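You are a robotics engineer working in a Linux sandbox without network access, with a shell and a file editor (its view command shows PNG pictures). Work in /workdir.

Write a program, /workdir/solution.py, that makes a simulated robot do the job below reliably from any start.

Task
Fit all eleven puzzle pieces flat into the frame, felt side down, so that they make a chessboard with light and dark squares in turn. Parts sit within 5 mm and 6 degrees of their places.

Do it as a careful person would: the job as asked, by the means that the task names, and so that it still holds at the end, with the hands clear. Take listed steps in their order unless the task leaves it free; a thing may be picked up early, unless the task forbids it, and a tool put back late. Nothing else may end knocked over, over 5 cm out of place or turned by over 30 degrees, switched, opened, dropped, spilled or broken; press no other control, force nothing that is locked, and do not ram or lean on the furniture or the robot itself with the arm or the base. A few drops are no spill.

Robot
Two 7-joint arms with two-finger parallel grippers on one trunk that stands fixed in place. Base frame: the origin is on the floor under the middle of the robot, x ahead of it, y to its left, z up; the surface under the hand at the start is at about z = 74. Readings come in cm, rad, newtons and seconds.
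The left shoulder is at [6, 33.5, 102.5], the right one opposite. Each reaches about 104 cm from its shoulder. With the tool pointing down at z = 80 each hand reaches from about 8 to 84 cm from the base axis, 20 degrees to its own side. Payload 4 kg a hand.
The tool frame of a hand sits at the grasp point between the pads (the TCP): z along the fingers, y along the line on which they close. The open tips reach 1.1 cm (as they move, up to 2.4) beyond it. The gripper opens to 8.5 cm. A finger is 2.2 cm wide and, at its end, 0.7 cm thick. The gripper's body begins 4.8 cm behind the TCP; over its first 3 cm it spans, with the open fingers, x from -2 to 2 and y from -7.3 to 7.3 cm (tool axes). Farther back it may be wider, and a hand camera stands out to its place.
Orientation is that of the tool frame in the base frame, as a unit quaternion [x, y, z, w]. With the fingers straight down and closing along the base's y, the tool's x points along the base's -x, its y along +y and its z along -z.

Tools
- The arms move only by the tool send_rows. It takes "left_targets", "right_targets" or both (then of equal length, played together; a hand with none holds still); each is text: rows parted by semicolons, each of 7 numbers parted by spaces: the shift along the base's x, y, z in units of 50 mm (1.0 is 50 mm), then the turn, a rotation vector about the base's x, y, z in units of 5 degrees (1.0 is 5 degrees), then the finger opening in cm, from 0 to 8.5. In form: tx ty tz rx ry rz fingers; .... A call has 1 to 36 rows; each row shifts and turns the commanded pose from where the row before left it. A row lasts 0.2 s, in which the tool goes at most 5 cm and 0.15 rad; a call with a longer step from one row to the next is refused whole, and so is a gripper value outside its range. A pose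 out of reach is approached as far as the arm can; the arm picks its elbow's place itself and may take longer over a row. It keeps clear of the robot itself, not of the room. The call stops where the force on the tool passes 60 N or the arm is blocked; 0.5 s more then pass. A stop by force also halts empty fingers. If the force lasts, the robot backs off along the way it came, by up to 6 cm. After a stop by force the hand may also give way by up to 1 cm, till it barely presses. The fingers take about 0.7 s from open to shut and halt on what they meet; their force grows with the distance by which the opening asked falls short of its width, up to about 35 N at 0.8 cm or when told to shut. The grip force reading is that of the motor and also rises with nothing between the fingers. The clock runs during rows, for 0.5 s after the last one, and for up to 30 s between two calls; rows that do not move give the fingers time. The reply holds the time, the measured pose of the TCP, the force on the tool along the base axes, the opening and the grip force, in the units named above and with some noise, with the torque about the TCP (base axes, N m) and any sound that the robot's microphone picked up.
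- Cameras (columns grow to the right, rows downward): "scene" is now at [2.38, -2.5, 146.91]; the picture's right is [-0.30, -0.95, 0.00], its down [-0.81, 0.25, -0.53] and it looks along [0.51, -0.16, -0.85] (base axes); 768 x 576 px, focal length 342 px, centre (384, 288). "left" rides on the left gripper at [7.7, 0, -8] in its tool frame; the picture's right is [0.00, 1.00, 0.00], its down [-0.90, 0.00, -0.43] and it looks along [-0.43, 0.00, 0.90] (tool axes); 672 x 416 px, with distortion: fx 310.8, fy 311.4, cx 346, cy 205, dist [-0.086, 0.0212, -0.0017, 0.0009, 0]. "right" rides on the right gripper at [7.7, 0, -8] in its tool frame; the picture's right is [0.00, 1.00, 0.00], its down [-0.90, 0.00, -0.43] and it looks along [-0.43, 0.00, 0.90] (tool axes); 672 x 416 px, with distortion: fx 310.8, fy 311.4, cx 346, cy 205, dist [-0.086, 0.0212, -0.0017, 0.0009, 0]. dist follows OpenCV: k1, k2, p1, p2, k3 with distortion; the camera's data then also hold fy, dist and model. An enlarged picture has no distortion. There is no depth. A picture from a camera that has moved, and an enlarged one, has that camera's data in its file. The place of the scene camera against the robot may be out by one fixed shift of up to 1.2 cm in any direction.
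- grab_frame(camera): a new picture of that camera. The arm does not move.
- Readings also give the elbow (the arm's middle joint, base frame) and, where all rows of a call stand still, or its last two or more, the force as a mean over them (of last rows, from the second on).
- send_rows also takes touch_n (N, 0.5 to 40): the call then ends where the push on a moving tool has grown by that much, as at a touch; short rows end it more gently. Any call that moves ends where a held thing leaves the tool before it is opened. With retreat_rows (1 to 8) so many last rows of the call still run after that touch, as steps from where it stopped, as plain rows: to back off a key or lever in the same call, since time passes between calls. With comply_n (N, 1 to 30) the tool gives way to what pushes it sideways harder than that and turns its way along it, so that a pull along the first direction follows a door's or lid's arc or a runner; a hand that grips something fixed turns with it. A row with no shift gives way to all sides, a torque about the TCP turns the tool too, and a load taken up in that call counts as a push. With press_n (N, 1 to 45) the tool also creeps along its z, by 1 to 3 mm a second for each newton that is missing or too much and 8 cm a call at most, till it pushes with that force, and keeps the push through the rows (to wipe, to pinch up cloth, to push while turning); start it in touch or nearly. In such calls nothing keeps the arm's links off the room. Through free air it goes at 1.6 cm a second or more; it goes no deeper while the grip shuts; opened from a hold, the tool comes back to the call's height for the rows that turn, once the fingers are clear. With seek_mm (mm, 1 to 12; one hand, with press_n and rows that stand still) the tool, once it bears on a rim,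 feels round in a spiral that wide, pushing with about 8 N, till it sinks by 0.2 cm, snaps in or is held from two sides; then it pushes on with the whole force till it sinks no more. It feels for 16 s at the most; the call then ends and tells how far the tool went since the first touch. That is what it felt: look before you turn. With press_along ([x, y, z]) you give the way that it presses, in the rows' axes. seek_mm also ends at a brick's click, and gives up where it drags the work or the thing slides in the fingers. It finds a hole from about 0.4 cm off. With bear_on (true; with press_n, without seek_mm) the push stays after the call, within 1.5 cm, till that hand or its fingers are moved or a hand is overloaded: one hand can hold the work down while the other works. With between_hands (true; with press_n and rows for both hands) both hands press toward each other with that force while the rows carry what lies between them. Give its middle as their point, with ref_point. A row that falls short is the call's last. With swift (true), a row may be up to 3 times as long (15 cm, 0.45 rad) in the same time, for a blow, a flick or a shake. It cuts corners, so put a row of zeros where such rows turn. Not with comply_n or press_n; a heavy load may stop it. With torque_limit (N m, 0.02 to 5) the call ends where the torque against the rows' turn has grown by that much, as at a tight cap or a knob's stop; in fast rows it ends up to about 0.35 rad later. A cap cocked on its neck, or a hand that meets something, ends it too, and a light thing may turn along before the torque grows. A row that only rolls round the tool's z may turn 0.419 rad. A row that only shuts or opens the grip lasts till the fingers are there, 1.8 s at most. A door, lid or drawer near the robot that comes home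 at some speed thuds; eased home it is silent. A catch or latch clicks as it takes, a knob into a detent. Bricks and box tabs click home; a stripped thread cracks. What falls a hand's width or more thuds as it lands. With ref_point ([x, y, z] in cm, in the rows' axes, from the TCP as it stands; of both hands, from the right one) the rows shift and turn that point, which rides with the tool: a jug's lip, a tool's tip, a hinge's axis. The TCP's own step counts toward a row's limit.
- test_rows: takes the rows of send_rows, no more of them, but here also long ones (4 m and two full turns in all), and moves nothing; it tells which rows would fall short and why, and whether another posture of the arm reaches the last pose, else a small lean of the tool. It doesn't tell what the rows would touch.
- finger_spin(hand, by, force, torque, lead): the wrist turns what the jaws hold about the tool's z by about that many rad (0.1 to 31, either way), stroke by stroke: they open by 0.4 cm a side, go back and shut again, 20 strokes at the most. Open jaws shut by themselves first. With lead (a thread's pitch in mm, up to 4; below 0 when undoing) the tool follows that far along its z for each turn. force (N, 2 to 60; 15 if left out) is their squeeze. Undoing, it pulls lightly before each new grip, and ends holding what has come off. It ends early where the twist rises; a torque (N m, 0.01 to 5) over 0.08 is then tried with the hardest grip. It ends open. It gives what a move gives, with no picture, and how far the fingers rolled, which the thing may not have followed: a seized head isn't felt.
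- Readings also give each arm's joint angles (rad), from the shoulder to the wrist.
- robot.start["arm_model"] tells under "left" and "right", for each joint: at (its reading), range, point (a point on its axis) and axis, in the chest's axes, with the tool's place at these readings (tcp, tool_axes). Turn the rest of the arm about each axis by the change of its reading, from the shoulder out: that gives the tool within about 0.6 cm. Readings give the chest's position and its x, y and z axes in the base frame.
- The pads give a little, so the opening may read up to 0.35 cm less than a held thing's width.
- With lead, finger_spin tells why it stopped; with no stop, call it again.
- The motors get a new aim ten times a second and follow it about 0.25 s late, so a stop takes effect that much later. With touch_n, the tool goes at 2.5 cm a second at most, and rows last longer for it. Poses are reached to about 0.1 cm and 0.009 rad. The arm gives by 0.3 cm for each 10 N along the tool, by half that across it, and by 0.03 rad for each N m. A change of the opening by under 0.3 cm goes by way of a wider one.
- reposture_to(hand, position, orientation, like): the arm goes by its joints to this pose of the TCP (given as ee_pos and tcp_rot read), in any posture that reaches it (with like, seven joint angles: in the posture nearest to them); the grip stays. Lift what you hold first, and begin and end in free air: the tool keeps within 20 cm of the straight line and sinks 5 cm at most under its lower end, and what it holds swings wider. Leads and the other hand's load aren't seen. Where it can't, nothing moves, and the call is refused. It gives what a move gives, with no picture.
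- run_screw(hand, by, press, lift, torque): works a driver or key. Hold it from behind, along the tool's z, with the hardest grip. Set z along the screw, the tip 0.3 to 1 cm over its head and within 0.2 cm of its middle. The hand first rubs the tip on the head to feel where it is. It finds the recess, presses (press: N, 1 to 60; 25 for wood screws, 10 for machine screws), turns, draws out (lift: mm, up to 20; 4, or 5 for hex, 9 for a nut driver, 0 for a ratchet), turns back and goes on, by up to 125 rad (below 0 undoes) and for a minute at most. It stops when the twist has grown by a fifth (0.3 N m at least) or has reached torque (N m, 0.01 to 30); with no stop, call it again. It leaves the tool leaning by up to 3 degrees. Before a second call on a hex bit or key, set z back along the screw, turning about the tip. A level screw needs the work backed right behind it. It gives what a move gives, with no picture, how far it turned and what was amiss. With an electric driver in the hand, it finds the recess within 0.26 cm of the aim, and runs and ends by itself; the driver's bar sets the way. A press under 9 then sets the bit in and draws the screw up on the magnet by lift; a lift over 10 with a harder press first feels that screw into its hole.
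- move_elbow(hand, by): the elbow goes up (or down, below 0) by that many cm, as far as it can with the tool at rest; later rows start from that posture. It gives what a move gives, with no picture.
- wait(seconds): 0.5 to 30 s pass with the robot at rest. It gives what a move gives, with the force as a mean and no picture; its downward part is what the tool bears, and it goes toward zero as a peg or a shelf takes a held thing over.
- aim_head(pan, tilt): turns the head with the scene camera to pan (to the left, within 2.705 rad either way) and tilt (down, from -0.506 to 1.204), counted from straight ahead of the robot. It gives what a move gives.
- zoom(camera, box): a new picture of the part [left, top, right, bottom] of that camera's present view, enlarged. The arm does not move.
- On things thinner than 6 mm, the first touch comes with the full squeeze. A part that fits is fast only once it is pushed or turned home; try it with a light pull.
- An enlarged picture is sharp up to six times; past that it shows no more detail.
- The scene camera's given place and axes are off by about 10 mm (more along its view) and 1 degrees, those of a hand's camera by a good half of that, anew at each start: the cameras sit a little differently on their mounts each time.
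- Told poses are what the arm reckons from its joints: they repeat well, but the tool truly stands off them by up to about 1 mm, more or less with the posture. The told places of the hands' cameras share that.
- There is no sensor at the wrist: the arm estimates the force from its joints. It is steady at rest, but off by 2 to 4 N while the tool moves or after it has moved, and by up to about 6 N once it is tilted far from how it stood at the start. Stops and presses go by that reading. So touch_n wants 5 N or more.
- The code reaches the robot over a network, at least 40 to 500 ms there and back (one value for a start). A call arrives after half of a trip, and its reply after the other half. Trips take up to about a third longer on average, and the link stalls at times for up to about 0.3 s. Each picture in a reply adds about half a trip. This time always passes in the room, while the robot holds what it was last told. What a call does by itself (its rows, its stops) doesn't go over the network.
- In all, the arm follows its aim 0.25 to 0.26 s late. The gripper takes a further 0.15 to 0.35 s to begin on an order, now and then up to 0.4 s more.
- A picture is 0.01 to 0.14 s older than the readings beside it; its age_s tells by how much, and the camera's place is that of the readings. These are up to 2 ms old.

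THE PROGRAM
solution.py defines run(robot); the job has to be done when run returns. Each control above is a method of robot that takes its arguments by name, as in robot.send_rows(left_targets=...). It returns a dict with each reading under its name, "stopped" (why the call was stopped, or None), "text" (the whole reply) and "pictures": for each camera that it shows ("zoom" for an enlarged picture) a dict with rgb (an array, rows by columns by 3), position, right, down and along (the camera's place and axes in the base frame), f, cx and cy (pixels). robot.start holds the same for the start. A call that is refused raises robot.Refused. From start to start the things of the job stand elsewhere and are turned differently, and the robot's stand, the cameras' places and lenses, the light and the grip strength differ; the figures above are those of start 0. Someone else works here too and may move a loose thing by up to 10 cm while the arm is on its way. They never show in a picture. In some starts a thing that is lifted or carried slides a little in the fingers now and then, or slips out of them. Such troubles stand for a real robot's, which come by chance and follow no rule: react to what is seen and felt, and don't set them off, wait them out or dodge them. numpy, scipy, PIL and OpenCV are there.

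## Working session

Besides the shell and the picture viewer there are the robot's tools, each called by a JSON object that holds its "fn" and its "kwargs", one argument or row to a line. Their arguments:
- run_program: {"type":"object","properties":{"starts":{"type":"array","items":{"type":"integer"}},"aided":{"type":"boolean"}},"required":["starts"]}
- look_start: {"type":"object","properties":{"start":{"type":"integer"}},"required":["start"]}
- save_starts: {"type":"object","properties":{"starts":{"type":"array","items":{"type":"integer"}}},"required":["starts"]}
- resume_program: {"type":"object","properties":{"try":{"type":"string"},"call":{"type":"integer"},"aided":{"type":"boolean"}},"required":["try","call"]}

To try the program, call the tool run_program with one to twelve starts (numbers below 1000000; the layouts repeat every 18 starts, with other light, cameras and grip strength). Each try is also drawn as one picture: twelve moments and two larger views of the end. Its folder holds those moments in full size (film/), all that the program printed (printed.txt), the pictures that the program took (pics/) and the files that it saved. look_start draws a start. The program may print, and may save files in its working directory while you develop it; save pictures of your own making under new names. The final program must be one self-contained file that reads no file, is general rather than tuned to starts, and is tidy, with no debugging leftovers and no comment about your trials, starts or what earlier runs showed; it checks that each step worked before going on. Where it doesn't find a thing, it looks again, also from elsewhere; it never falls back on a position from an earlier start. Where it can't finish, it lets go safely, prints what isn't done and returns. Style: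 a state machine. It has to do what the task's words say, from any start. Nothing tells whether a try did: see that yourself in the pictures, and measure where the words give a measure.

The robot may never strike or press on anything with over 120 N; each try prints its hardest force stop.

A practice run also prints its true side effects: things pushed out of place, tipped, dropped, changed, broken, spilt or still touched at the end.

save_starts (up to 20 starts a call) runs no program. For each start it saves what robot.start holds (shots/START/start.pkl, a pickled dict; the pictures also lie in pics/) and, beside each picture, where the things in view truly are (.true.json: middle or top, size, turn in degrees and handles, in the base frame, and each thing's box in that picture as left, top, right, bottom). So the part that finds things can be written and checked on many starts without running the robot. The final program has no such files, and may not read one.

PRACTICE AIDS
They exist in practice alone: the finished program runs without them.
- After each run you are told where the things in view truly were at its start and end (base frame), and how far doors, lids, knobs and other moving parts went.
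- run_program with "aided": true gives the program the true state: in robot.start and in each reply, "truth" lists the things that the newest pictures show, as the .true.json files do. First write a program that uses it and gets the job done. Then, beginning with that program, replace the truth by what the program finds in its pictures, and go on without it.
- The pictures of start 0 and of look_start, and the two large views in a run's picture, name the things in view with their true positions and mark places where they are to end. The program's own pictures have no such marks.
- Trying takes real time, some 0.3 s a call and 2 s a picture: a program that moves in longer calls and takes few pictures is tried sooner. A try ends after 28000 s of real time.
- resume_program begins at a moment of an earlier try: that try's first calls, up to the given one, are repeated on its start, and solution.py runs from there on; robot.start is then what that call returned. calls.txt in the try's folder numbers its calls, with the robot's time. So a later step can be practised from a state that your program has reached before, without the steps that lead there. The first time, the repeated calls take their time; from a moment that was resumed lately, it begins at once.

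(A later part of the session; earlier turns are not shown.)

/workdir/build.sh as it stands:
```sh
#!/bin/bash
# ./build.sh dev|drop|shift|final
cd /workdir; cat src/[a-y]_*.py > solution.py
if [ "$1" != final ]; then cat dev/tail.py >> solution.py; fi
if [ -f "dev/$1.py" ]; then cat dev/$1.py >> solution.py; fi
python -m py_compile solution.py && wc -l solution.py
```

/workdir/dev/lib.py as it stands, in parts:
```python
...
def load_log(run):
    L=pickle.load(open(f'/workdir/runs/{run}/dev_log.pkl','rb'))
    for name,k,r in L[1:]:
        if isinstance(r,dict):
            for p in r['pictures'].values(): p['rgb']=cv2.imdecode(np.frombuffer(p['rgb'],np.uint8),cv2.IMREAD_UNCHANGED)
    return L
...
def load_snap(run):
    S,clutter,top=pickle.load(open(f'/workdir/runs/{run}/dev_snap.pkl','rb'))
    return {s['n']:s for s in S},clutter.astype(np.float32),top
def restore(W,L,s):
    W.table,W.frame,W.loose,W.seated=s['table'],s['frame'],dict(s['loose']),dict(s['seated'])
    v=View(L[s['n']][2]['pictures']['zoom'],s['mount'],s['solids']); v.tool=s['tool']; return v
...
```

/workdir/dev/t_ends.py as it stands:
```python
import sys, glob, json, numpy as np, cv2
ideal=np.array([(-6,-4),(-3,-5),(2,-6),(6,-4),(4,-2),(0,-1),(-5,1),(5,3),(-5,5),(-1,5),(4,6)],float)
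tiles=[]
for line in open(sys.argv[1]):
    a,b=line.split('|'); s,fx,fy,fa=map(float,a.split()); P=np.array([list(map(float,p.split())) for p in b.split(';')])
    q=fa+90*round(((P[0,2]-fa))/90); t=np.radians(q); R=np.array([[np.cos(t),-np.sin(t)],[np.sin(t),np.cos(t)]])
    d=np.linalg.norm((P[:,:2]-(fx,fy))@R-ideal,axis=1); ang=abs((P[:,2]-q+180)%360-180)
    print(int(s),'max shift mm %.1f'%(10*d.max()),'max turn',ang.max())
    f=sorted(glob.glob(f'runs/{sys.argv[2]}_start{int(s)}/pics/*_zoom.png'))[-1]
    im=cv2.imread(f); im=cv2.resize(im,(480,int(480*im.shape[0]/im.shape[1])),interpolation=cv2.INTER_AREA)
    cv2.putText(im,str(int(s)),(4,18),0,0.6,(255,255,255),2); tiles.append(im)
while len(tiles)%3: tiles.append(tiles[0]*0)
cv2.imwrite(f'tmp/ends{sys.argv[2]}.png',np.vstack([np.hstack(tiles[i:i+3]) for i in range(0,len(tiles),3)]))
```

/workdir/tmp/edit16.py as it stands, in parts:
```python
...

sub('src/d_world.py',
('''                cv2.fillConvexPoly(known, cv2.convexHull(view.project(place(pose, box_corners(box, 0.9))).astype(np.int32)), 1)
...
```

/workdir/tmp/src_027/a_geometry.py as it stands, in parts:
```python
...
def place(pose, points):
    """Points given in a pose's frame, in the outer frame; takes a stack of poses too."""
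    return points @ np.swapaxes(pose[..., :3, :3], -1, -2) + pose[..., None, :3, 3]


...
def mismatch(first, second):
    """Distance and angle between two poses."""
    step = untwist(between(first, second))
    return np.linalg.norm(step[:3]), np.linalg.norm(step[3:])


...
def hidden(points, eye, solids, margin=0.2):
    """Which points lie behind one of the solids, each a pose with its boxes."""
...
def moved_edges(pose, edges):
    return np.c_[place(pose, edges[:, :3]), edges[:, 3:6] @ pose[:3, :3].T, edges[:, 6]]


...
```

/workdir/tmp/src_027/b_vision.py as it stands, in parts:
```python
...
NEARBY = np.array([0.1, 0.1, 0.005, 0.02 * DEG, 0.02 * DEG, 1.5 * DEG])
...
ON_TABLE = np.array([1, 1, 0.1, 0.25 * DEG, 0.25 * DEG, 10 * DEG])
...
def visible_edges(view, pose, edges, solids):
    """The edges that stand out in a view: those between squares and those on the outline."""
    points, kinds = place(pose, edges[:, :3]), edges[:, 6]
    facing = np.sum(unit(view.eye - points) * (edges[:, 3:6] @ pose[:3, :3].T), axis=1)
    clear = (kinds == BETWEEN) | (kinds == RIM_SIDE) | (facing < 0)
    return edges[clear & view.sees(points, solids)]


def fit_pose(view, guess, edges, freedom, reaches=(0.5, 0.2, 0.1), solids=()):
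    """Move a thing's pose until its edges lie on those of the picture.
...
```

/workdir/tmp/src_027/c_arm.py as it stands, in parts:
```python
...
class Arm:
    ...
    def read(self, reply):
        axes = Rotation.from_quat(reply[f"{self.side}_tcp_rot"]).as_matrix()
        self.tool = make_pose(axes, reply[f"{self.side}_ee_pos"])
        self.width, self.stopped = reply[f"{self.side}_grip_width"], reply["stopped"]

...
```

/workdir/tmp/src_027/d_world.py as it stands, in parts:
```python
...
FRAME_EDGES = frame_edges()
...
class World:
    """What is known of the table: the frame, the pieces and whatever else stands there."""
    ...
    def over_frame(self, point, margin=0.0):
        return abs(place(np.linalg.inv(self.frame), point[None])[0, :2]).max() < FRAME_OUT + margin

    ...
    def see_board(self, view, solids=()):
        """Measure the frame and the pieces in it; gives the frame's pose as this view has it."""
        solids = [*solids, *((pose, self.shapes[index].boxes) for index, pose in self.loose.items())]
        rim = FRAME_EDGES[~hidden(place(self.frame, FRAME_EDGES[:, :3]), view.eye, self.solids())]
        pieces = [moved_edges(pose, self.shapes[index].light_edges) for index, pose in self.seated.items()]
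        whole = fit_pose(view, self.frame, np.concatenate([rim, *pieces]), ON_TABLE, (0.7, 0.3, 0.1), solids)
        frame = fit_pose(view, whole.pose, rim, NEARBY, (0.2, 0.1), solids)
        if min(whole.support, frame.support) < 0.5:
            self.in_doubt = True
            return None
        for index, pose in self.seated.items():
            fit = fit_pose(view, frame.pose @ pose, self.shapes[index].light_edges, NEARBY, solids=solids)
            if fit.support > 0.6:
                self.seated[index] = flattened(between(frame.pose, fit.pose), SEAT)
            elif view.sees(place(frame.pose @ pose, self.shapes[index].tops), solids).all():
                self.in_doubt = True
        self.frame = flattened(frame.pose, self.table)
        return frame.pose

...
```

View /workdir/tmp/board2.png

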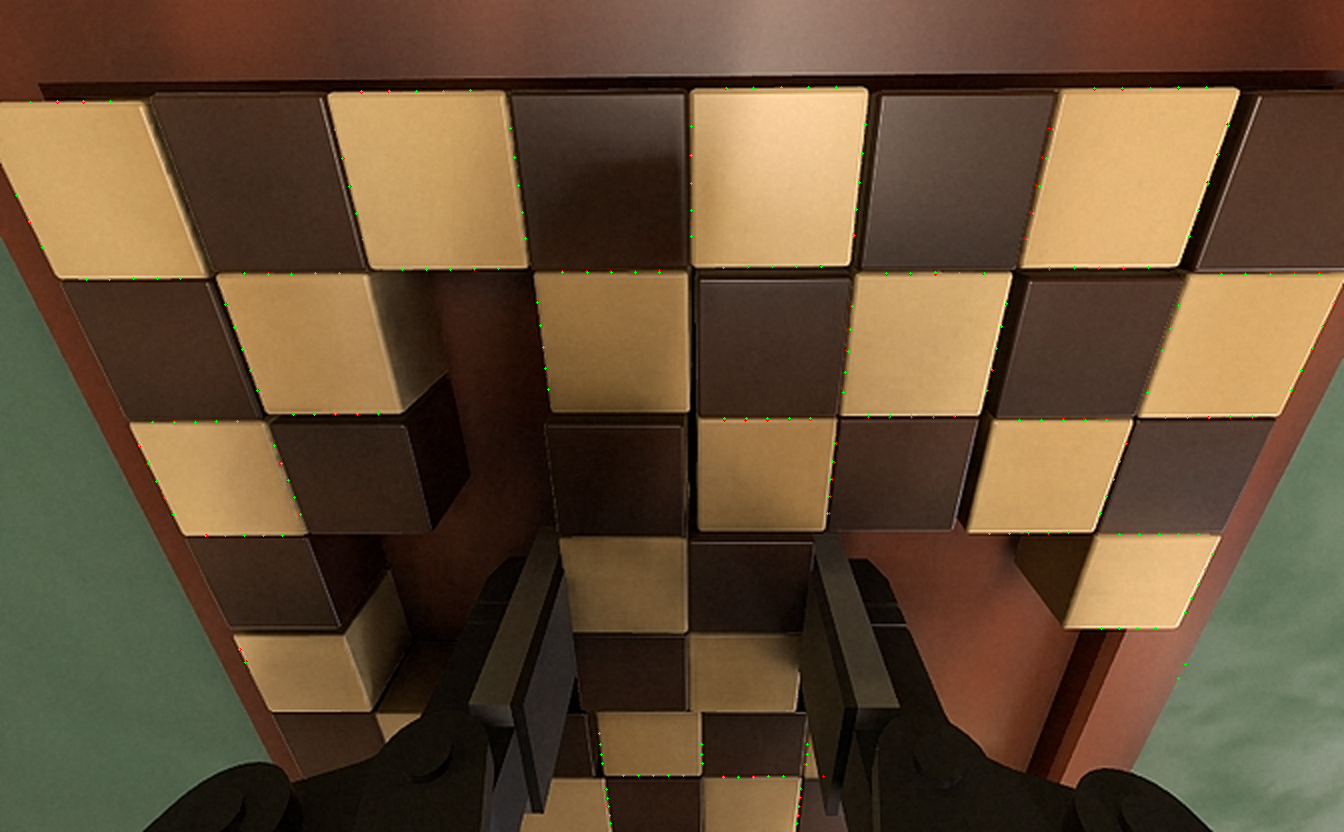

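```bash
cd /workdir; python - <<'E'
p='src/d_world.py'
s=open(p).read()
old="""        whole = fit_pose(view, self.frame, np.concatenate([rim, *pieces]), ON_TABLE, (0.7, 0.3, 0.1), solids)
        frame = fit_pose(view, whole.pose, rim, NEARBY, (0.2, 0.1), solids)
"""
new="""        frame = whole = fit_pose(view, self.frame, np.concatenate([rim, *pieces]), ON_TABLE, (0.7, 0.3, 0.1), solids)
        if len(visible_edges(view, whole.pose, rim, solids)) >= 20:         # from close by, the pieces may hide the rim
            frame = fit_pose(view, whole.pose, rim, NEARBY, (0.2, 0.1), solids)
"""
assert old in s
open(p,'w').write(s.replace(old,new))
E
cat > dev/t_board3.py <<'E'
exec(open('/workdir/dev/lib.py').read())
from multiprocessing import Pool
W=World()
def one(run):
    L=load_log(run); S,_,_=load_snap(run); out=[]
    for n,s in S.items():
        if s['held'] is None or s['frame'] is None: continue
        piece=s['tool']@s['held']
        v=restore(W,L,s)
        if not W.over_frame(piece[:3,3],-1) : continue
        solids=[(piece,W.shapes[s['index']].boxes), *((pose, W.shapes[index].boxes) for index, pose in W.loose.items())]
        rim = FRAME_EDGES[~hidden(place(W.frame, FRAME_EDGES[:, :3]), v.eye, W.solids())]
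        pieces = [moved_edges(pose, W.shapes[index].light_edges) for index, pose in W.seated.items()]
        whole = fit_pose(v, W.frame, np.concatenate([rim, *pieces]), ON_TABLE, (0.7, 0.3, 0.1), solids)
        frame = fit_pose(v, whole.pose, rim, NEARBY, (0.2, 0.1), solids)
        k=len(visible_edges(v,whole.pose,rim,solids)); before=W.frame
        b=W.see_board(v,solids[:1])
        out.append((run,n,k,len(W.seated),whole.support,frame.support,mismatch(whole.pose,frame.pose)[0],b is not None, mismatch(before,whole.pose)[0]))
    return out
runs=[r.split('/')[-1] for r in sorted(glob.glob('/workdir/runs/02[579]_start*')+glob.glob('/workdir/runs/016_start*'))]
R=sum(Pool(4).map(one,runs),[])
print(len(R),'views; failing now',sum(not r[7] for r in R))
print('visible rim percentiles',np.percentile([r[2] for r in R],[0,1,5,25,50]))
print('whole support pct',np.percentile([r[4] for r in R],[0,1,5,50]),'rim',np.percentile([r[5] for r in R if r[2]>=20],[0,1,5,50]))
for r in R:
    if r[2]<24 or r[5]<0.65 or not r[7]: print(r[0],r[1],'rim',r[2],'seated',r[3],'whole %.2f rim %.2f diff %.3f'%r[4:7],r[7],'moved %.2f'%r[8])
E
OMP_NUM_THREADS=1 python dev/t_board3.py; awk 'length>120' src/*
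```

```text
1110 views; failing now 0
visible rim percentiles [ 2. 23. 31. 57. 73.]
whole support pct [0.795 0.899 0.958 1.   ] rim [0.702 0.906 0.97  1.   ]
016_start37 149 rim 19 seated 2 whole 1.00 rim 1.00 diff 0.007 True moved 0.09
016_start40 329 rim 22 seated 8 whole 0.99 rim 1.00 diff 0.002 True moved 0.03
025_start1006 416 rim 22 seated 9 whole 1.00 rim 1.00 diff 0.014 True moved 0.07
025_start1006 421 rim 23 seated 9 whole 1.00 rim 1.00 diff 0.008 True moved 0.02
025_start1019 112 rim 20 seated 1 whole 1.00 rim 1.00 diff 0.022 True moved 0.10
025_start1081 161 rim 23 seated 3 whole 1.00 rim 1.00 diff 0.005 True moved 0.10
025_start1097 270 rim 23 seated 7 whole 0.99 rim 1.00 diff 0.007 True moved 0.03
027_start2002 305 rim 23 seated 8 whole 0.95 rim 1.00 diff 0.004 True moved 0.11
027_start2007 265 rim 22 seated 5 whole 0.89 rim 1.00 diff 0.001 True moved 0.10
029_start2014 292 rim 2 seated 7 whole 1.00 rim 0.00 diff 0.000 True moved 0.04
029_start2014 299 rim 3 seated 7 whole 0.99 rim 0.00 diff 0.000 True moved 0.05
029_start2014 306 rim 8 seated 7 whole 1.00 rim 0.00 diff 0.000 True moved 0.06
029_start2014 317 rim 3 seated 7 whole 1.00 rim 0.00 diff 0.000 True moved 0.07
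029_start2014 324 rim 3 seated 7 whole 1.00 rim 0.00 diff 0.000 True moved 0.08
029_start2014 335 rim 2 seated 7 whole 1.00 rim 0.00 diff 0.000 True moved 0.07
```

```bash
cd /workdir; cp -r src tmp/src_030; ./build.sh final; cp solution.py tmp/solution_final_030.py; md5sum solution.py; tail -5 solution.py
```

```text
1939 solution.py
1f8844e5789db84e4e4ef30232e0fad2  solution.py
        return State.DONE if len(world.seated) == len(PATTERNS) and not self.to_press() else State.PLAN


def run(robot):
    Job(robot).run()
```

{"fn": "run_program", "kwargs": {
  "starts": [2024,2025,2026,2027,2028,2029,2030,2031,2032,2033,2034,2035]
}}

```text
start 2024: the program ran to its end; ended at 563 s after 396 calls; force stops 0; side effects: none; picture: runs/030_start2024/film.png
truly, at the start (base frame, cm): puzzle frame middle [73.7, -7.0, 74.8], turned -90.0 degrees; puzzle piece middle [57.1, -10.9, 74.9], turned -35.0 degrees; puzzle piece middle [59.0, -28.8, 74.9], turned 179.0 degrees; puzzle piece middle [66.5, -49.5, 74.9], turned -100.0 degrees; puzzle piece middle [83.0, 34.4, 74.9], turned -140.0 degrees; puzzle piece middle [68.1, -28.1, 74.9], turned 35.0 degrees; puzzle piece middle [55.1, 2.6, 74.9], turned 101.0 degrees; puzzle piece middle [70.9, 17.6, 74.9], turned 32.0 degrees; puzzle piece middle [78.1, -29.1, 74.9], turned -109.0 degrees; puzzle piece middle [71.6, 8.1, 74.9], turned -88.0 degrees; puzzle piece middle [85.7, 14.8, 74.9], turned 143.0 degrees; puzzle piece middle [57.1, 13.7, 74.9], turned -91.0 degrees; trackball ball middle [76.6, -43.9, 76.5], turned -150.0 degrees; small dish middle [76.6, -43.9, 75.1], turned -58.0 degrees
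truly, at the end (base frame, cm): puzzle frame middle [73.9, -7.0, 74.8], turned -90.0 degrees; puzzle piece middle [69.9, -1.0, 75.7], turned -90.0 degrees; puzzle piece middle [68.9, -4.1, 75.7], turned -89.0 degrees; puzzle piece middle [67.8, -9.1, 75.7], turned -89.0 degrees; puzzle piece middle [70.1, -13.1, 75.7], turned -89.0 degrees; puzzle piece middle [72.0, -11.1, 75.7], turned -90.0 degrees; puzzle piece middle [72.9, -7.0, 75.7], turned -90.0 degrees; puzzle piece middle [74.9, -2.0, 75.7], turned -90.0 degrees; puzzle piece middle [77.1, -12.1, 75.7], turned -90.0 degrees; puzzle piece middle [78.9, -1.9, 75.7], turned -90.0 degrees; puzzle piece middle [78.9, -6.0, 75.7], turned -90.0 degrees; puzzle piece middle [80.0, -11.0, 75.7], turned -90.0 degrees; gear cover middle [59.7, -65.0, 75.3], turned -90.0 degrees
All eleven pieces lie in the frame.

start 2025: the program ran to its end; ended at 569 s after 396 calls; force stops 0; side effects: none; picture: runs/030_start2025/film.png
truly, at the start (base frame, cm): puzzle frame middle [73.1, 7.2, 74.8], turned -7.0 degrees; puzzle piece middle [82.6, -9.9, 74.9], turned 102.0 degrees; puzzle piece middle [67.4, -33.4, 74.9], turned -91.0 degrees; puzzle piece middle [45.1, -25.7, 74.9], turned -90.0 degrees; puzzle piece middle [67.4, 22.9, 74.9], turned 104.0 degrees; puzzle piece middle [47.2, -10.5, 74.9], turned -131.0 degrees; puzzle piece middle [50.8, -1.9, 74.9], turned 99.0 degrees; puzzle piece middle [48.5, 37.3, 74.9], turned 129.0 degrees; puzzle piece middle [71.2, -12.0, 74.9], turned -137.0 degrees; puzzle piece middle [56.2, 14.9, 74.9], turned -160.0 degrees; puzzle piece middle [53.6, 25.5, 74.9], turned -119.0 degrees; puzzle piece middle [69.7, 38.2, 74.9], turned 79.0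 degrees
truly, at the end (base frame, cm): puzzle frame middle [73.1, 7.2, 74.8], turned -7.0 degrees; puzzle piece middle [79.6, 10.3, 75.7], turned 173.0 degrees; puzzle piece middle [76.7, 11.7, 75.7], turned 174.0 degrees; puzzle piece middle [71.9, 13.4, 75.7], turned 173.0 degrees; puzzle piece middle [67.7, 11.8, 75.7], turned 173.0 degrees; puzzle piece middle [69.4, 9.6, 75.7], turned 172.0 degrees; puzzle piece middle [73.2, 8.1, 75.7], turned 173.0 degrees; puzzle piece middle [78.0, 5.5, 75.7], turned 172.0 degrees; puzzle piece middle [67.7, 4.7, 75.7], turned 173.0 degrees; puzzle piece middle [77.5, 1.5, 75.7], turned 173.0 degrees; puzzle piece middle [73.4, 2.1, 75.7], turned 173.0 degrees; puzzle piece middle [68.3, 1.6, 75.7], turned 173.0 degrees; gear cover middle [49.7, -55.0, 75.3], turned -90.0 degrees; new gear middle [59.7, -51.0, 76.0], turned -90.0 degrees; output gear middle [59.7, -59.0, 76.9], turned -90.0 degrees; gear holder middle [59.7, -55.0, 75.0], turned -90.0 degrees
All eleven pieces lie in the frame.

start 2026: the program ran to its end; ended at 604 s after 389 calls; force stops 0; side effects: none; picture: runs/030_start2026/film.png
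truly, at the start (base frame, cm): puzzle frame middle [44.2, -8.7, 74.8], turned -90.0 degrees; puzzle piece middle [28.1, -8.0, 74.9], turned -136.0 degrees; puzzle piece middle [30.9, -39.3, 74.9], turned 14.0 degrees; puzzle piece middle [37.7, -26.1, 74.9], turned -96.0 degrees; puzzle piece middle [25.1, 8.3, 74.9], turned 107.0 degrees; puzzle piece middle [51.0, -27.3, 74.9], turned 164.0 degrees; puzzle piece middle [59.7, 31.2, 74.9], turned -40.0 degrees; puzzle piece middle [42.6, 16.7, 74.9], turned -99.0 degrees; puzzle piece middle [28.6, -24.6, 74.9], turned 136.0 degrees; puzzle piece middle [53.2, 11.2, 74.9], turned 68.0 degrees; puzzle piece middle [27.1, 23.7, 74.9], turned -14.0 degrees; puzzle piece middle [35.0, 8.6, 74.9], turned -87.0 degrees; trackball ball middle [46.0, -37.7, 76.5], turned 167.0 degrees; small dish middle [46.0, -37.7, 75.1], turned -101.0 degrees
truly, at the end (base frame, cm): puzzle frame middle [44.2, -8.7, 74.8], turned -90.0 degrees; puzzle piece middle [48.3, -14.8, 75.7], turned 90.0 degrees; puzzle piece middle [49.3, -11.6, 75.7], turned 89.0 degrees; puzzle piece middle [50.3, -6.7, 75.7], turned 91.0 degrees; puzzle piece middle [48.2, -2.6, 75.7], turned 90.0 degrees; puzzle piece middle [46.2, -4.7, 75.7], turned 90.0 degrees; puzzle piece middle [45.3, -8.6, 75.7], turned 90.0 degrees; puzzle piece middle [43.3, -13.6, 75.7], turned 90.0 degrees; puzzle piece middle [41.2, -3.7, 75.7], turned 90.0 degrees; puzzle piece middle [39.3, -13.8, 75.7], turned 90.0 degrees; puzzle piece middle [39.3, -9.6, 75.7], turned 90.0 degrees; puzzle piece middle [38.2, -4.7, 75.7], turned 90.0 degrees; new gear middle [39.7, -61.0, 76.0], turned -90.0 degrees; trackball ball middle [46.0, -37.7, 76.5], turned 167.0 degrees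; small dish middle [46.0, -37.7, 75.1], turned -101.0 degrees; gear holder middle [39.7, -65.0, 75.0], turned -90.0 degrees
All eleven pieces lie in the frame.

start 2027: the program ran to its end; ended at 632 s after 413 calls; force stops 0; side effects: none; picture: runs/030_start2027/film.png
truly, at the start (base frame, cm): puzzle frame middle [72.1, -15.2, 74.8], turned -85.0 degrees; puzzle piece middle [78.7, -34.4, 74.9], turned 136.0 degrees; puzzle piece middle [53.7, -52.2, 74.9], turned -159.0 degrees; puzzle piece middle [68.6, -33.1, 74.9], turned -146.0 degrees; puzzle piece middle [75.0, 15.5, 74.9], turned -155.0 degrees; puzzle piece middle [54.8, -27.1, 74.9], turned 90.0 degrees; puzzle piece middle [68.8, 5.3, 74.9], turned -51.0 degrees; puzzle piece middle [53.5, 15.9, 74.9], turned 178.0 degrees; puzzle piece middle [51.5, -36.2, 74.9], turned -22.0 degrees; puzzle piece middle [64.4, 22.4, 74.9], turned 118.0 degrees; puzzle piece middle [50.2, -10.4, 74.9], turned -93.0 degrees; puzzle piece middle [85.5, 1.4, 74.9], turned -8.0 degrees; trackball ball middle [70.7, -45.3, 76.5], turned 166.0 degrees; small dish middle [70.7, -45.3, 75.1], turned -102.0 degrees
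truly, at the end (base frame, cm): puzzle frame middle [72.2, -15.2, 74.8], turned -86.0 degrees; puzzle piece middle [66.4, -19.7, 75.7], turned 4.0 degrees; puzzle piece middle [69.4, -20.5, 75.7], turned 4.0 degrees; puzzle piece middle [74.7, -21.1, 75.7], turned 4.0 degrees; puzzle piece middle [78.5, -18.8, 75.7], turned 4.0 degrees; puzzle piece middle [76.4, -17.0, 75.7], turned 4.0 degrees; puzzle piece middle [72.3, -16.3, 75.7], turned 4.0 degrees; puzzle piece middle [67.1, -14.6, 75.7], turned 3.0 degrees; puzzle piece middle [77.0, -11.9, 75.7], turned 4.0 degrees; puzzle piece middle [66.8, -10.6, 75.7], turned 4.0 degrees; puzzle piece middle [70.9, -10.4, 75.7], turned 4.0 degrees; puzzle piece middle [75.7, -8.9, 75.7], turned 4.0 degrees; gear cover middle [54.7, -70.0, 75.3], turned -90.0 degrees; new gear middle [64.7, -66.0, 76.0], turned -90.0 degrees; trackball ball middle [70.7, -45.3, 76.5], turned 166.0 degrees
All eleven pieces lie in the frame.

start 2028: the program ran to its end; ended at 687 s after 419 calls; force stops 0; side effects: none; picture: runs/030_start2028/film.png
truly, at the start (base frame, cm): puzzle frame middle [66.7, -7.2, 74.8], turned 131.0 degrees; puzzle piece middle [37.1, -33.1, 74.9], turned -26.0 degrees; puzzle piece middle [49.6, -36.9, 74.9], turned -59.0 degrees; puzzle piece middle [74.8, -26.9, 74.9], turned -18.0 degrees; puzzle piece middle [38.9, -5.1, 74.9], turned 14.0 degrees; puzzle piece middle [46.7, -14.7, 74.9], turned -62.0 degrees; puzzle piece middle [59.6, 14.3, 74.9], turned 120.0 degrees; puzzle piece middle [63.3, 27.9, 74.9], turned 9.0 degrees; puzzle piece middle [36.8, -50.5, 74.9], turned 21.0 degrees; puzzle piece middle [40.6, 29.5, 74.9], turned -18.0 degrees; puzzle piece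 middle [34.8, -17.3, 74.9], turned -175.0 degrees; puzzle piece middle [79.1, 12.9, 74.9], turned 101.0 degrees; trackball ball middle [68.6, -43.1, 76.5], turned 175.0 degrees; small dish middle [68.6, -43.1, 75.1], turned -93.0 degrees
truly, at the end (base frame, cm): puzzle frame middle [66.7, -7.2, 74.8], turned 131.0 degrees; puzzle piece middle [64.8, -14.2, 75.7], turned 40.0 degrees; puzzle piece middle [67.7, -13.1, 75.7], turned 40.0 degrees; puzzle piece middle [72.2, -10.5, 75.7], turned 41.0 degrees; puzzle piece middle [74.0, -6.3, 75.7], turned 41.0 degrees; puzzle piece middle [71.2, -6.1, 75.7], turned 40.0 degrees; puzzle piece middle [67.5, -8.0, 75.7], turned 41.0 degrees; puzzle piece middle [62.3, -9.8, 75.7], turned 40.0 degrees; puzzle piece middle [68.5, -1.5, 75.7], turned 41.0 degrees; puzzle piece middle [59.6, -6.7, 75.7], turned 40.0 degrees; puzzle piece middle [62.7, -4.0, 75.7], turned 41.0 degrees; puzzle piece middle [65.8, 0.1, 75.7], turned 41.0 degrees; new gear middle [49.7, -61.0, 76.0], turned -90.0 degrees; gear cover middle [39.7, -65.0, 75.3], turned -90.0 degrees; gear holder middle [49.7, -65.0, 75.0], turned -90.0 degrees; output gear middle [49.7, -69.0, 76.9], turned -90.0 degrees
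All eleven pieces lie in the frame.

start 2029: the program ran to its end; ended at 631 s after 396 calls; force stops 0; side effects: none; picture: runs/030_start2029/film.png
truly, at the start (base frame, cm): puzzle frame middle [43.7, -7.0, 74.8], turned -90.0 degrees; puzzle piece middle [36.8, -27.3, 74.9], turned 8.0 degrees; puzzle piece middle [32.0, -48.6, 74.9], turned 158.0 degrees; puzzle piece middle [49.6, -33.5, 74.9], turned 175.0 degrees; puzzle piece middle [59.9, 19.2, 74.9], turned 44.0 degrees; puzzle piece middle [22.9, -41.8, 74.9], turned 175.0 degrees; puzzle piece middle [27.9, 20.2, 74.9], turned 150.0 degrees; puzzle piece middle [23.1, 32.0, 74.9], turned -31.0 degrees; puzzle piece middle [63.9, -13.6, 74.9], turned 72.0 degrees; puzzle piece middle [56.1, 30.9, 74.9], turned 23.0 degrees; puzzle piece middle [28.4, 5.3, 74.9], turned 58.0 degrees; puzzle piece middle [50.8, 10.7, 74.9], turned -2.0 degrees; trackball ball middle [46.1, -46.5, 76.5], turned 147.0 degrees; small dish middle [46.1, -46.5, 75.1], turned -121.0 degrees
truly, at the end (base frame, cm): puzzle frame middle [43.7, -7.0, 74.8], turned -90.0 degrees; puzzle piece middle [39.7, -1.0, 75.7], turned -90.0 degrees; puzzle piece middle [38.7, -3.9, 75.7], turned -90.0 degrees; puzzle piece middle [37.6, -9.0, 75.7], turned -90.0 degrees; puzzle piece middle [39.7, -13.1, 75.7], turned -90.0 degrees; puzzle piece middle [41.7, -11.1, 75.7], turned -91.0 degrees; puzzle piece middle [42.6, -7.0, 75.7], turned -90.0 degrees; puzzle piece middle [44.7, -2.0, 75.7], turned -91.0 degrees; puzzle piece middle [46.8, -12.1, 75.7], turned -90.0 degrees; puzzle piece middle [48.7, -2.0, 75.7], turned -91.0 degrees; puzzle piece middle [48.8, -6.1, 75.7], turned -89.0 degrees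; puzzle piece middle [49.7, -11.1, 75.7], turned -90.0 degrees; trackball ball middle [46.1, -46.5, 76.5], turned 147.0 degrees; small dish middle [46.1, -46.5, 75.1], turned -121.0 degrees; new gear middle [39.7, -61.0, 76.0], turned -90.0 degrees; gear holder middle [39.7, -65.0, 75.0], turned -90.0 degrees
All eleven pieces lie in the frame.

start 2030: the program ran to its end; ended at 618 s after 396 calls; force stops 0; side effects: none; picture: runs/030_start2030/film.png
truly, at the start (base frame, cm): puzzle frame middle [64.3, -9.8, 74.8], turned -94.0 degrees; puzzle piece middle [72.9, -29.9, 74.9], turned -81.0 degrees; puzzle piece middle [45.6, -49.7, 74.9], turned 109.0 degrees; puzzle piece middle [60.6, -37.6, 74.9], turned -148.0 degrees; puzzle piece middle [74.5, 7.9, 74.9], turned -174.0 degrees; puzzle piece middle [47.4, -41.0, 74.9], turned -98.0 degrees; puzzle piece middle [50.9, 11.5, 74.9], turned -171.0 degrees; puzzle piece middle [64.0, 20.0, 74.9], turned -91.0 degrees; puzzle piece middle [55.1, -54.9, 74.9], turned -154.0 degrees; puzzle piece middle [51.0, 22.2, 74.9], turned 112.0 degrees; puzzle piece middle [61.4, 9.6, 74.9], turned 165.0 degrees; puzzle piece middle [46.3, -1.0, 74.9], turned -140.0 degrees; trackball ball middle [70.8, -46.5, 76.5], turned 173.0 degrees; small dish middle [70.8, -46.5, 75.1], turned -95.0 degrees
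truly, at the end (base frame, cm): puzzle frame middle [64.4, -9.8, 74.8], turned -94.0 degrees; puzzle piece middle [70.7, -6.3, 75.7], turned 176.0 degrees; puzzle piece middle [67.8, -5.0, 75.7], turned 176.0 degrees; puzzle piece middle [62.8, -3.6, 75.7], turned 176.0 degrees; puzzle piece middle [58.6, -5.4, 75.7], turned 176.0 degrees; puzzle piece middle [60.5, -7.6, 75.7], turned 176.0 degrees; puzzle piece middle [64.5, -8.8, 75.7], turned 176.0 degrees; puzzle piece middle [69.3, -11.2, 75.7], turned 175.0 degrees; puzzle piece middle [59.1, -12.5, 75.7], turned 176.0 degrees; puzzle piece middle [69.0, -15.2, 75.7], turned 175.0 degrees; puzzle piece middle [65.0, -14.9, 75.7], turned 176.0 degrees; puzzle piece middle [59.9, -15.5, 75.7], turned 176.0 degrees; gear cover middle [49.7, -70.0, 75.3], turned -90.0 degrees; new gear middle [59.7, -66.0, 76.0], turned -90.0 degrees; gear holder middle [59.7, -70.0, 75.0], turned -90.0 degrees; trackball ball middle [70.8, -46.5, 76.5], turned 173.0 degrees
All eleven pieces lie in the frame.

start 2031: the program ran to its end; ended at 576 s after 376 calls; force stops 0; side effects: none; picture: runs/030_start2031/film.png
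truly, at the start (base frame, cm): puzzle frame middle [65.5, -15.9, 74.8], turned 88.0 degrees; puzzle piece middle [72.9, -37.3, 74.9], turned -86.0 degrees; puzzle piece middle [54.7, -62.6, 74.9], turned 32.0 degrees; puzzle piece middle [58.6, -32.1, 74.9], turned 7.0 degrees; puzzle piece middle [53.0, 2.0, 74.9], turned 58.0 degrees; puzzle piece middle [58.6, -42.1, 74.9], turned -117.0 degrees; puzzle piece middle [59.5, 10.9, 74.9], turned 81.0 degrees; puzzle piece middle [75.3, 5.9, 74.9], turned 103.0 degrees; puzzle piece middle [59.0, -51.5, 74.9], turned 100.0 degrees; puzzle piece middle [77.4, 21.2, 74.9], turned 153.0 degrees; puzzle piece middle [49.7, -13.5, 74.9], turned -94.0 degrees; puzzle piece middle [86.1, -24.9, 74.9], turned 5.0 degrees
truly, at the end (base frame, cm): puzzle frame middle [65.6, -15.9, 74.8], turned 88.0 degrees; puzzle piece middle [59.3, -19.7, 75.7], turned -2.0 degrees; puzzle piece middle [62.3, -20.8, 75.7], turned -2.0 degrees; puzzle piece middle [67.4, -22.0, 75.7], turned -2.0 degrees; puzzle piece middle [71.5, -20.0, 75.7], turned -2.0 degrees; puzzle piece middle [69.5, -18.0, 75.7], turned -2.0 degrees; puzzle piece middle [65.5, -16.9, 75.7], turned -2.0 degrees; puzzle piece middle [60.5, -14.6, 75.7], turned -2.0 degrees; puzzle piece middle [70.7, -13.0, 75.7], turned -2.0 degrees; puzzle piece middle [60.7, -10.6, 75.7], turned -3.0 degrees; puzzle piece middle [64.9, -10.8, 75.7], turned -2.0 degrees; puzzle piece middle [69.9, -10.0, 75.7], turned -2.0 degrees; gear cover middle [54.7, -75.0, 75.3], turned -90.0 degrees
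All eleven pieces lie in the frame.

start 2032: the program ran to its end; ended at 592 s after 409 calls; force stops 0; side effects: none; picture: runs/030_start2032/film.png
truly, at the start (base frame, cm): puzzle frame middle [59.5, -7.0, 74.8], turned 106.0 degrees; puzzle piece middle [78.4, -24.8, 74.9], turned 52.0 degrees; puzzle piece middle [53.4, -48.9, 74.9], turned -120.0 degrees; puzzle piece middle [39.0, -24.8, 74.9], turned -96.0 degrees; puzzle piece middle [41.8, 13.4, 74.9], turned -15.0 degrees; puzzle piece middle [49.6, -29.6, 74.9], turned -57.0 degrees; puzzle piece middle [52.0, 16.3, 74.9], turned -28.0 degrees; puzzle piece middle [61.4, 12.5, 74.9], turned 81.0 degrees; puzzle piece middle [37.4, -41.2, 74.9], turned 38.0 degrees; puzzle piece middle [70.7, 24.7, 74.9], turned -78.0 degrees; puzzle piece middle [36.3, -0.5, 74.9], turned -178.0 degrees; puzzle piece middle [37.8, -13.5, 74.9], turned 52.0 degrees; trackball ball middle [64.5, -42.6, 76.5], turned 155.0 degrees; small dish middle [64.5, -42.6, 75.1], turned -113.0 degrees
truly, at the end (base frame, cm): puzzle frame middle [59.5, -7.0, 74.8], turned 106.0 degrees; puzzle piece middle [54.8, -12.5, 75.7], turned 16.0 degrees; puzzle piece middle [58.0, -12.7, 75.7], turned 15.0 degrees; puzzle piece middle [63.1, -12.3, 75.7], turned 16.0 degrees; puzzle piece middle [66.4, -9.2, 75.7], turned 15.0 degrees; puzzle piece middle [63.9, -7.8, 75.7], turned 15.0 degrees; puzzle piece middle [59.8, -8.0, 75.7], turned 15.0 degrees; puzzle piece middle [54.4, -7.4, 75.7], turned 15.0 degrees; puzzle piece middle [63.5, -2.6, 75.7], turned 16.0 degrees; puzzle piece middle [53.3, -3.6, 75.7], turned 15.0 degrees; puzzle piece middle [57.3, -2.4, 75.7], turned 16.0 degrees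; puzzle piece middle [61.8, 0.0, 75.7], turned 16.0 degrees; new gear middle [49.7, -61.0, 76.0], turned -90.0 degrees; gear cover middle [39.7, -65.0, 75.3], turned -90.0 degrees; gear holder middle [49.7, -65.0, 75.0], turned -90.0 degrees; output gear middle [49.7, -69.0, 76.9], turned -90.0 degrees
Piece .D/DL/.D/.L slipped in the fingers or out of them.
All eleven pieces lie in the frame.

start 2033: the program ran to its end; ended at 561 s after 383 calls; force stops 0; side effects: none; picture: runs/030_start2033/film.png
truly, at the start (base frame, cm): puzzle frame middle [54.1, -17.3, 74.8], turned 2.0 degrees; puzzle piece middle [77.1, -15.9, 74.9], turned -38.0 degrees; puzzle piece middle [71.2, -29.1, 74.9], turned 162.0 degrees; puzzle piece middle [56.0, -34.2, 74.9], turned 177.0 degrees; puzzle piece middle [59.0, 11.5, 74.9], turned -126.0 degrees; puzzle piece middle [48.0, -43.3, 74.9], turned -31.0 degrees; puzzle piece middle [78.0, 21.9, 74.9], turned -154.0 degrees; puzzle piece middle [48.6, 25.3, 74.9], turned 166.0 degrees; puzzle piece middle [48.7, -59.0, 74.9], turned -111.0 degrees; puzzle piece middle [80.4, 10.7, 74.9], turned 114.0 degrees; puzzle piece middle [44.4, 15.1, 74.9], turned 63.0 degrees; puzzle piece middle [49.4, 0.4, 74.9], turned -146.0 degrees; trackball ball middle [61.2, -43.7, 76.5], turned -152.0 degrees; small dish middle [61.2, -43.7, 75.1], turned -60.0 degrees
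truly, at the end (base frame, cm): puzzle frame middle [54.2, -17.4, 74.8], turned 2.0 degrees; puzzle piece middle [60.1, -13.2, 75.7], turned -178.0 degrees; puzzle piece middle [57.1, -12.3, 75.7], turned -178.0 degrees; puzzle piece middle [52.0, -11.4, 75.7], turned -179.0 degrees; puzzle piece middle [48.0, -13.5, 75.7], turned -179.0 degrees; puzzle piece middle [50.1, -15.5, 75.7], turned -178.0 degrees; puzzle piece middle [54.2, -16.4, 75.7], turned -179.0 degrees; puzzle piece middle [59.3, -18.3, 75.7], turned -178.0 degrees; puzzle piece middle [49.2, -20.6, 75.7], turned -179.0 degrees; puzzle piece middle [59.4, -22.2, 75.7], turned -178.0 degrees; puzzle piece middle [55.4, -22.4, 75.7], turned -178.0 degrees; puzzle piece middle [50.4, -23.5, 75.7], turned -178.0 degrees; trackball ball middle [61.2, -43.7, 76.5], turned -152.0 degrees; gear cover middle [49.7, -70.0, 75.3], turned -90.0 degrees; small dish middle [61.2, -43.7, 75.1], turned -60.0 degrees; new gear middle [59.7, -66.0, 76.0], turned -90.0 degrees
All eleven pieces lie in the frame.

start 2034: the program ran to its end; ended at 610 s after 407 calls; force stops 0; side effects: none; picture: runs/030_start2034/film.png
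truly, at the start (base frame, cm): puzzle frame middle [48.7, -12.0, 74.8], turned -90.0 degrees; puzzle piece middle [32.5, -1.5, 74.9], turned 86.0 degrees; puzzle piece middle [57.8, -40.7, 74.9], turned 13.0 degrees; puzzle piece middle [71.8, -16.3, 74.9], turned 116.0 degrees; puzzle piece middle [69.1, 5.9, 74.9], turned -149.0 degrees; puzzle piece middle [31.3, -35.9, 74.9], turned -59.0 degrees; puzzle piece middle [42.4, 18.3, 74.9], turned -68.0 degrees; puzzle piece middle [57.4, 25.7, 74.9], turned 13.0 degrees; puzzle piece middle [42.7, -50.9, 74.9], turned 146.0 degrees; puzzle piece middle [32.2, 8.3, 74.9], turned -91.0 degrees; puzzle piece middle [32.0, -21.9, 74.9], turned -127.0 degrees; puzzle piece middle [41.3, 7.4, 74.9], turned -63.0 degrees; trackball ball middle [44.3, -39.1, 76.5], turned 152.0 degrees; small dish middle [44.3, -39.1, 75.1], turned -116.0 degrees
truly, at the end (base frame, cm): puzzle frame middle [48.7, -12.0, 74.8], turned -90.0 degrees; puzzle piece middle [44.8, -5.9, 75.7], turned -90.0 degrees; puzzle piece middle [43.8, -8.9, 75.7], turned -90.0 degrees; puzzle piece middle [42.8, -14.0, 75.7], turned -90.0 degrees; puzzle piece middle [44.9, -18.0, 75.7], turned -90.0 degrees; puzzle piece middle [46.9, -16.0, 75.7], turned -90.0 degrees; puzzle piece middle [47.8, -11.9, 75.7], turned -90.0 degrees; puzzle piece middle [49.8, -6.9, 75.7], turned -90.0 degrees; puzzle piece middle [51.9, -17.1, 75.7], turned -90.0 degrees; puzzle piece middle [53.8, -7.0, 75.7], turned -90.0 degrees; puzzle piece middle [53.8, -11.0, 75.7], turned -90.0 degrees; puzzle piece middle [54.8, -16.0, 75.7], turned -90.0 degrees; trackball ball middle [44.3, -39.1, 76.5], turned 152.0 degrees; small dish middle [44.3, -39.1, 75.1],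 turned -116.0 degrees; new gear middle [44.7, -66.0, 76.0], turned -90.0 degrees; gear cover middle [34.7, -70.0, 75.3], turned -90.0 degrees
Piece L./DL/LD/D. slipped in the fingers or out of them.
All eleven pieces lie in the frame.

start 2035: the program ran to its end; ended at 708 s after 423 calls; force stops 0; side effects: none; picture: runs/030_start2035/film.png
truly, at the start (base frame, cm): puzzle frame middle [42.0, -15.4, 74.8], turned -97.0 degrees; puzzle piece middle [31.8, -36.2, 74.9], turned -116.0 degrees; puzzle piece middle [44.6, -41.6, 74.9], turned 159.0 degrees; puzzle piece middle [66.7, -20.7, 74.9], turned -151.0 degrees; puzzle piece middle [43.9, 12.9, 74.9], turned -103.0 degrees; puzzle piece middle [51.4, -32.7, 74.9], turned 70.0 degrees; puzzle piece middle [52.9, 24.9, 74.9], turned -139.0 degrees; puzzle piece middle [32.1, 22.7, 74.9], turned -120.0 degrees; puzzle piece middle [32.2, -52.4, 74.9], turned 147.0 degrees; puzzle piece middle [55.1, 11.6, 74.9], turned 175.0 degrees; puzzle piece middle [62.4, -6.3, 74.9], turned 53.0 degrees; puzzle piece middle [33.0, 6.1, 74.9], turned -89.0 degrees; trackball ball middle [55.8, -44.7, 76.5], turned 141.0 degrees; small dish middle [55.8, -44.7, 75.1], turned -127.0 degrees; new gear middle [44.7, -66.0, 76.0], turned -90.0 degrees; drive wheel middle [54.7, -71.0, 74.7], turned -90.0 degrees
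truly, at the end (base frame, cm): puzzle frame middle [42.0, -15.4, 74.8], turned -97.0 degrees; puzzle piece middle [48.6, -12.2, 75.7], turned 173.0 degrees; puzzle piece middle [45.6, -10.8, 75.7], turned 173.0 degrees; puzzle piece middle [40.7, -9.1, 75.7], turned 173.0 degrees; puzzle piece middle [36.5, -10.6, 75.7], turned 173.0 degrees; puzzle piece middle [38.3, -12.9, 75.7], turned 174.0 degrees; puzzle piece middle [42.2, -14.4, 75.7], turned 172.0 degrees; puzzle piece middle [46.8, -17.0, 75.7], turned 173.0 degrees; puzzle piece middle [36.6, -17.7, 75.7], turned 173.0 degrees; puzzle piece middle [46.3, -20.9, 75.7], turned 172.0 degrees; puzzle piece middle [42.3, -20.4, 75.7], turned 173.0 degrees; puzzle piece middle [37.2, -20.9, 75.7], turned 172.0 degrees; trackball ball middle [55.8, -44.7, 76.5], turned 141.0 degrees; new gear middle [44.7, -66.0, 76.0], turned -90.0 degrees; small dish middle [55.8, -44.7, 75.1], turned -127.0 degrees; gear cover middle [34.7, -70.0, 75.3], turned -90.0 degrees
Piece .D./DLD/.DL slipped in the fingers or out of them.
All eleven pieces lie in the frame.
```

```bash
cd /workdir; cat > tmp/ends030.txt <<'E'
2024 73.9 -7.0 -90 | 69.9 -1.0 -90; 68.9 -4.1 -89; 67.8 -9.1 -89; 70.1 -13.1 -89; 72.0 -11.1 -90; 72.9 -7.0 -90; 74.9 -2.0 -90; 77.1 -12.1 -90; 78.9 -1.9 -90; 78.9 -6.0 -90; 80.0 -11.0 -90
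2025 73.1 7.2 -7 | 79.6 10.3 173; 76.7 11.7 174; 71.9 13.4 173; 67.7 11.8 173; 69.4 9.6 172; 73.2 8.1 173; 78.0 5.5 172; 67.7 4.7 173; 77.5 1.5 173; 73.4 2.1 173; 68.3 1.6 173
2026 44.2 -8.7 -90 | 48.3 -14.8 90; 49.3 -11.6 89; 50.3 -6.7 91; 48.2 -2.6 90; 46.2 -4.7 90; 45.3 -8.6 90; 43.3 -13.6 90; 41.2 -3.7 90; 39.3 -13.8 90; 39.3 -9.6 90; 38.2 -4.7 90
2027 72.2 -15.2 -86 | 66.4 -19.7 4; 69.4 -20.5 4; 74.7 -21.1 4; 78.5 -18.8 4; 76.4 -17.0 4; 72.3 -16.3 4; 67.1 -14.6 3; 77.0 -11.9 4; 66.8 -10.6 4; 70.9 -10.4 4; 75.7 -8.9 4
2028 66.7 -7.2 131 | 64.8 -14.2 40; 67.7 -13.1 40; 72.2 -10.5 41; 74.0 -6.3 41; 71.2 -6.1 40; 67.5 -8.0 41; 62.3 -9.8 40; 68.5 -1.5 41; 59.6 -6.7 40; 62.7 -4.0 41; 65.8 0.1 41
2029 43.7 -7.0 -90 | 39.7 -1.0 -90; 38.7 -3.9 -90; 37.6 -9.0 -90; 39.7 -13.1 -90; 41.7 -11.1 -91; 42.6 -7.0 -90; 44.7 -2.0 -91; 46.8 -12.1 -90; 48.7 -2.0 -91; 48.8 -6.1 -89; 49.7 -11.1 -90
2030 64.4 -9.8 -94 | 70.7 -6.3 176; 67.8 -5.0 176; 62.8 -3.6 176; 58.6 -5.4 176; 60.5 -7.6 176; 64.5 -8.8 176; 69.3 -11.2 175; 59.1 -12.5 176; 69.0 -15.2 175; 65.0 -14.9 176; 59.9 -15.5 176
2031 65.6 -15.9 88 | 59.3 -19.7 -2; 62.3 -20.8 -2; 67.4 -22.0 -2; 71.5 -20.0 -2; 69.5 -18.0 -2; 65.5 -16.9 -2; 60.5 -14.6 -2; 70.7 -13.0 -2; 60.7 -10.6 -3; 64.9 -10.8 -2; 69.9 -10.0 -2
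2032 59.5 -7.0 106 | 54.8 -12.5 16; 58.0 -12.7 15; 63.1 -12.3 16; 66.4 -9.2 15; 63.9 -7.8 15; 59.8 -8.0 15; 54.4 -7.4 15; 63.5 -2.6 16; 53.3 -3.6 15; 57.3 -2.4 16; 61.8 0.0 16
2033 54.2 -17.4 2 | 60.1 -13.2 -178; 57.1 -12.3 -178; 52.0 -11.4 -179; 48.0 -13.5 -179; 50.1 -15.5 -178; 54.2 -16.4 -179; 59.3 -18.3 -178; 49.2 -20.6 -179; 59.4 -22.2 -178; 55.4 -22.4 -178; 50.4 -23.5 -178
2034 48.7 -12.0 -90 | 44.8 -5.9 -90; 43.8 -8.9 -90; 42.8 -14.0 -90; 44.9 -18.0 -90; 46.9 -16.0 -90; 47.8 -11.9 -90; 49.8 -6.9 -90; 51.9 -17.1 -90; 53.8 -7.0 -90; 53.8 -11.0 -90; 54.8 -16.0 -90
2035 42.0 -15.4 -97 | 48.6 -12.2 173; 45.6 -10.8 173; 40.7 -9.1 173; 36.5 -10.6 173; 38.3 -12.9 174; 42.2 -14.4 172; 46.8 -17.0 173; 36.6 -17.7 173; 46.3 -20.9 172; 42.3 -20.4 173; 37.2 -20.9 172
E
python dev/t_ends.py tmp/ends030.txt 030; for r in runs/030_start20*; do echo $r; awk '{printf "%s", substr($4,1,1)}' $r/calls.txt | cut -c60- | sed 's/sssssssts/G/g' ; echo; done
```

```text
2024 max shift mm 2.2 max turn 1.0
2025 max shift mm 1.6 max turn 1.0
2026 max shift mm 1.4 max turn 1.0
2027 max shift mm 1.9 max turn 1.0
2028 max shift mm 1.7 max turn 1.0
2029 max shift mm 1.4 max turn 1.0
2030 max shift mm 1.2 max turn 1.0
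2031 max shift mm 1.9 max turn 1.0
2032 max shift mm 1.7 max turn 1.0
2033 max shift mm 1.3 max turn 1.0
2034 max shift mm 2.2 max turn 0.0
2035 max shift mm 1.6 max turn 1.0
runs/030_start2024
zztsztsGzssszsssszssssztsztsGzsssszssssztsztsGzssszsssszssssztsztsGzssszsssszsssztsztsGzsssszssssztstsztsGzsssszssssztstsztsGsszsssszssssztsztsGzsssszssssztstsztsGzsssszsssztstsztsGzsssszsssztsssssztstsztsGzsssststsztsGzsssszsssztsssssztszts

runs/030_start2025
zztsztsGsszsssststsztsGzssszsssszssssztsztsGzsssszssssztsztsztsztsGzsssszssssztsztsGzsssszssssztsztsGzsssszssssztsztsGzsssszssssztsztsGzssszssssztstsztsGsszssszsssszsssztstsssssztsztssssstszsssszssssztstsztsGzsssszssssztstsztsGzsssszsssztsssssztszts

runs/030_start2026
zzzzztsztsGzssszsssszssssztstsztsGzsssszssssztstsssztsGzssszsssszssssztsztsGzsssszssssztstsztsGzsssszssssztsztsGzssszsssszssssztstsztsGzssszsssszssssztsztsGzsssszssssztstsztsGzsssszssssztsztsGzsssszsssztssssssztsztsGzssszsssszsssztsssssztszts

runs/030_start2027
gzzzzzztsztsGzsszssssztsztsGzssszsssszssssztstsztssssstszsssststsztsGzssszsssszssssztstsztsGzssszsssszssssztstsztsGzssszsssszssssztstsztsGzssszsssszsssztstsztsGzsssszssssztsztsGzsszsssszsssztsssssztsztsGzsssszssssztstsztsGzsssszssssztstsztsGzssszssszsssztsssssztszts

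runs/030_start2028
zzzzzztsztsGzsssszssssztstsztsGzssszsssszssssztsztsGzsssszssssztsztsGzsssszssssztstsztsGzssszsssszssssztstsztsGzsssststsztsGzsssszssssztstsztsGzssszsssszssssztstsztsGzssszsssszsssztstsztsGzssszsssszssssztstsztsGzssszsssszsssztsssssztsztsGzssszsssszsssztsssssztszts

runs/030_start2029
gzzzzzzztsztsGzsssszssssztstsztsGsszsssszssssztstsztsGzssszsssszssssztstsztsGzssszsssszssssztsztsssssstszssszsssszssssztsztsGzssszsssszssssztsztsGzssszssssztsztsGzsssszssssztstsztsGzssszsssszsssztsssssztsztsGzssszsssszssssztstsztsGzssszsssszsssztsssssztszts

runs/030_start2030
sztsssstsztsagzzzzzztsztsGzsssszssssztsztsGzssszsssszssssztsztsGzsssszssssztsztsGzsssszssssztsztsGzssszsssszssssztsztsGzssszsssszssssztstsztsGzssszsssszssssztstsztsssssstszssszsssszssssztsztsGzsssszssssztsztsGzsssszsssztssssssztstsztsGzsssszsssztsssssztszts

runs/030_start2031
zzztsztsGzssszssszssssztsztsGzsssszssssztsztsGzssszsssszssssztsztsGzsssszssssztsztsGzsssszssssztsztsGzssszsssszsssztstsztGzssszsssszssssztsztsGzsssszsssztstsztsGzssszsssszssssztsztsGzsssszsssztsssssztstsztsGzsssszsssztsssssztszts

runs/030_start2032
zzzzztsztsGzssszsssszssssztsssztsGsszsssszssssztstsztsGzsszsssszssssztstsztssssGztsztsGzssszsssszssssztstsztsGzsssszssssztsztssssstszsssszssssztsztsGzssszsssszssssztstsztsGzssszsssszsssztsssssztsztsGzsssszssssztstsztsGszssszsssszssssztsztsGzsssszsssztsssssztszts

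runs/030_start2033
zzzztsztsGzssszsssszssssztsztsGzsssszssssztsztsGzsssszssssztsztsGzsssszssssztstsztsGzsssszssssztstsztsGzssszsssszssssztsztsGzsssszssssztstsztsGzssszsssszssssztsztsGzssszsssszssssztstsztsGzsssszsssztsssssztsztsGzssszsssszsssztsssssztszts

runs/030_start2034
zzzztsztsGsstsztsztsztsztsztsssssstszsssszssssztstsztsGzsssszssssztsztsGzssszsssszssssztsssztsGsszssszsssszssssztsssztssssstssszssszssszssssztstsztsGzsssszssssztsztsGzssszsssszssssztstsztsGzsssszssssztstsztsGzsssszsssztstsztsGzssszsssszsssztsztsGzsssszsssztsssssztszts

runs/030_start2035
zzzzzztsztsGzssszsssszssssztsztsGzssszsssszssssztstsztsGzssszsssszssssztsztssssstszssszssszssssztsztsGzsssszsssztstsztsGzssszssszsssszssssztsztsGzssszsssszssssztstsztsGsstsztsztsGzssszsssszssssztstsztsGzssszsssszssssztstsztsGzsssszsssztsssssztstsztsGzssszsssszsssztsssssztszts
```

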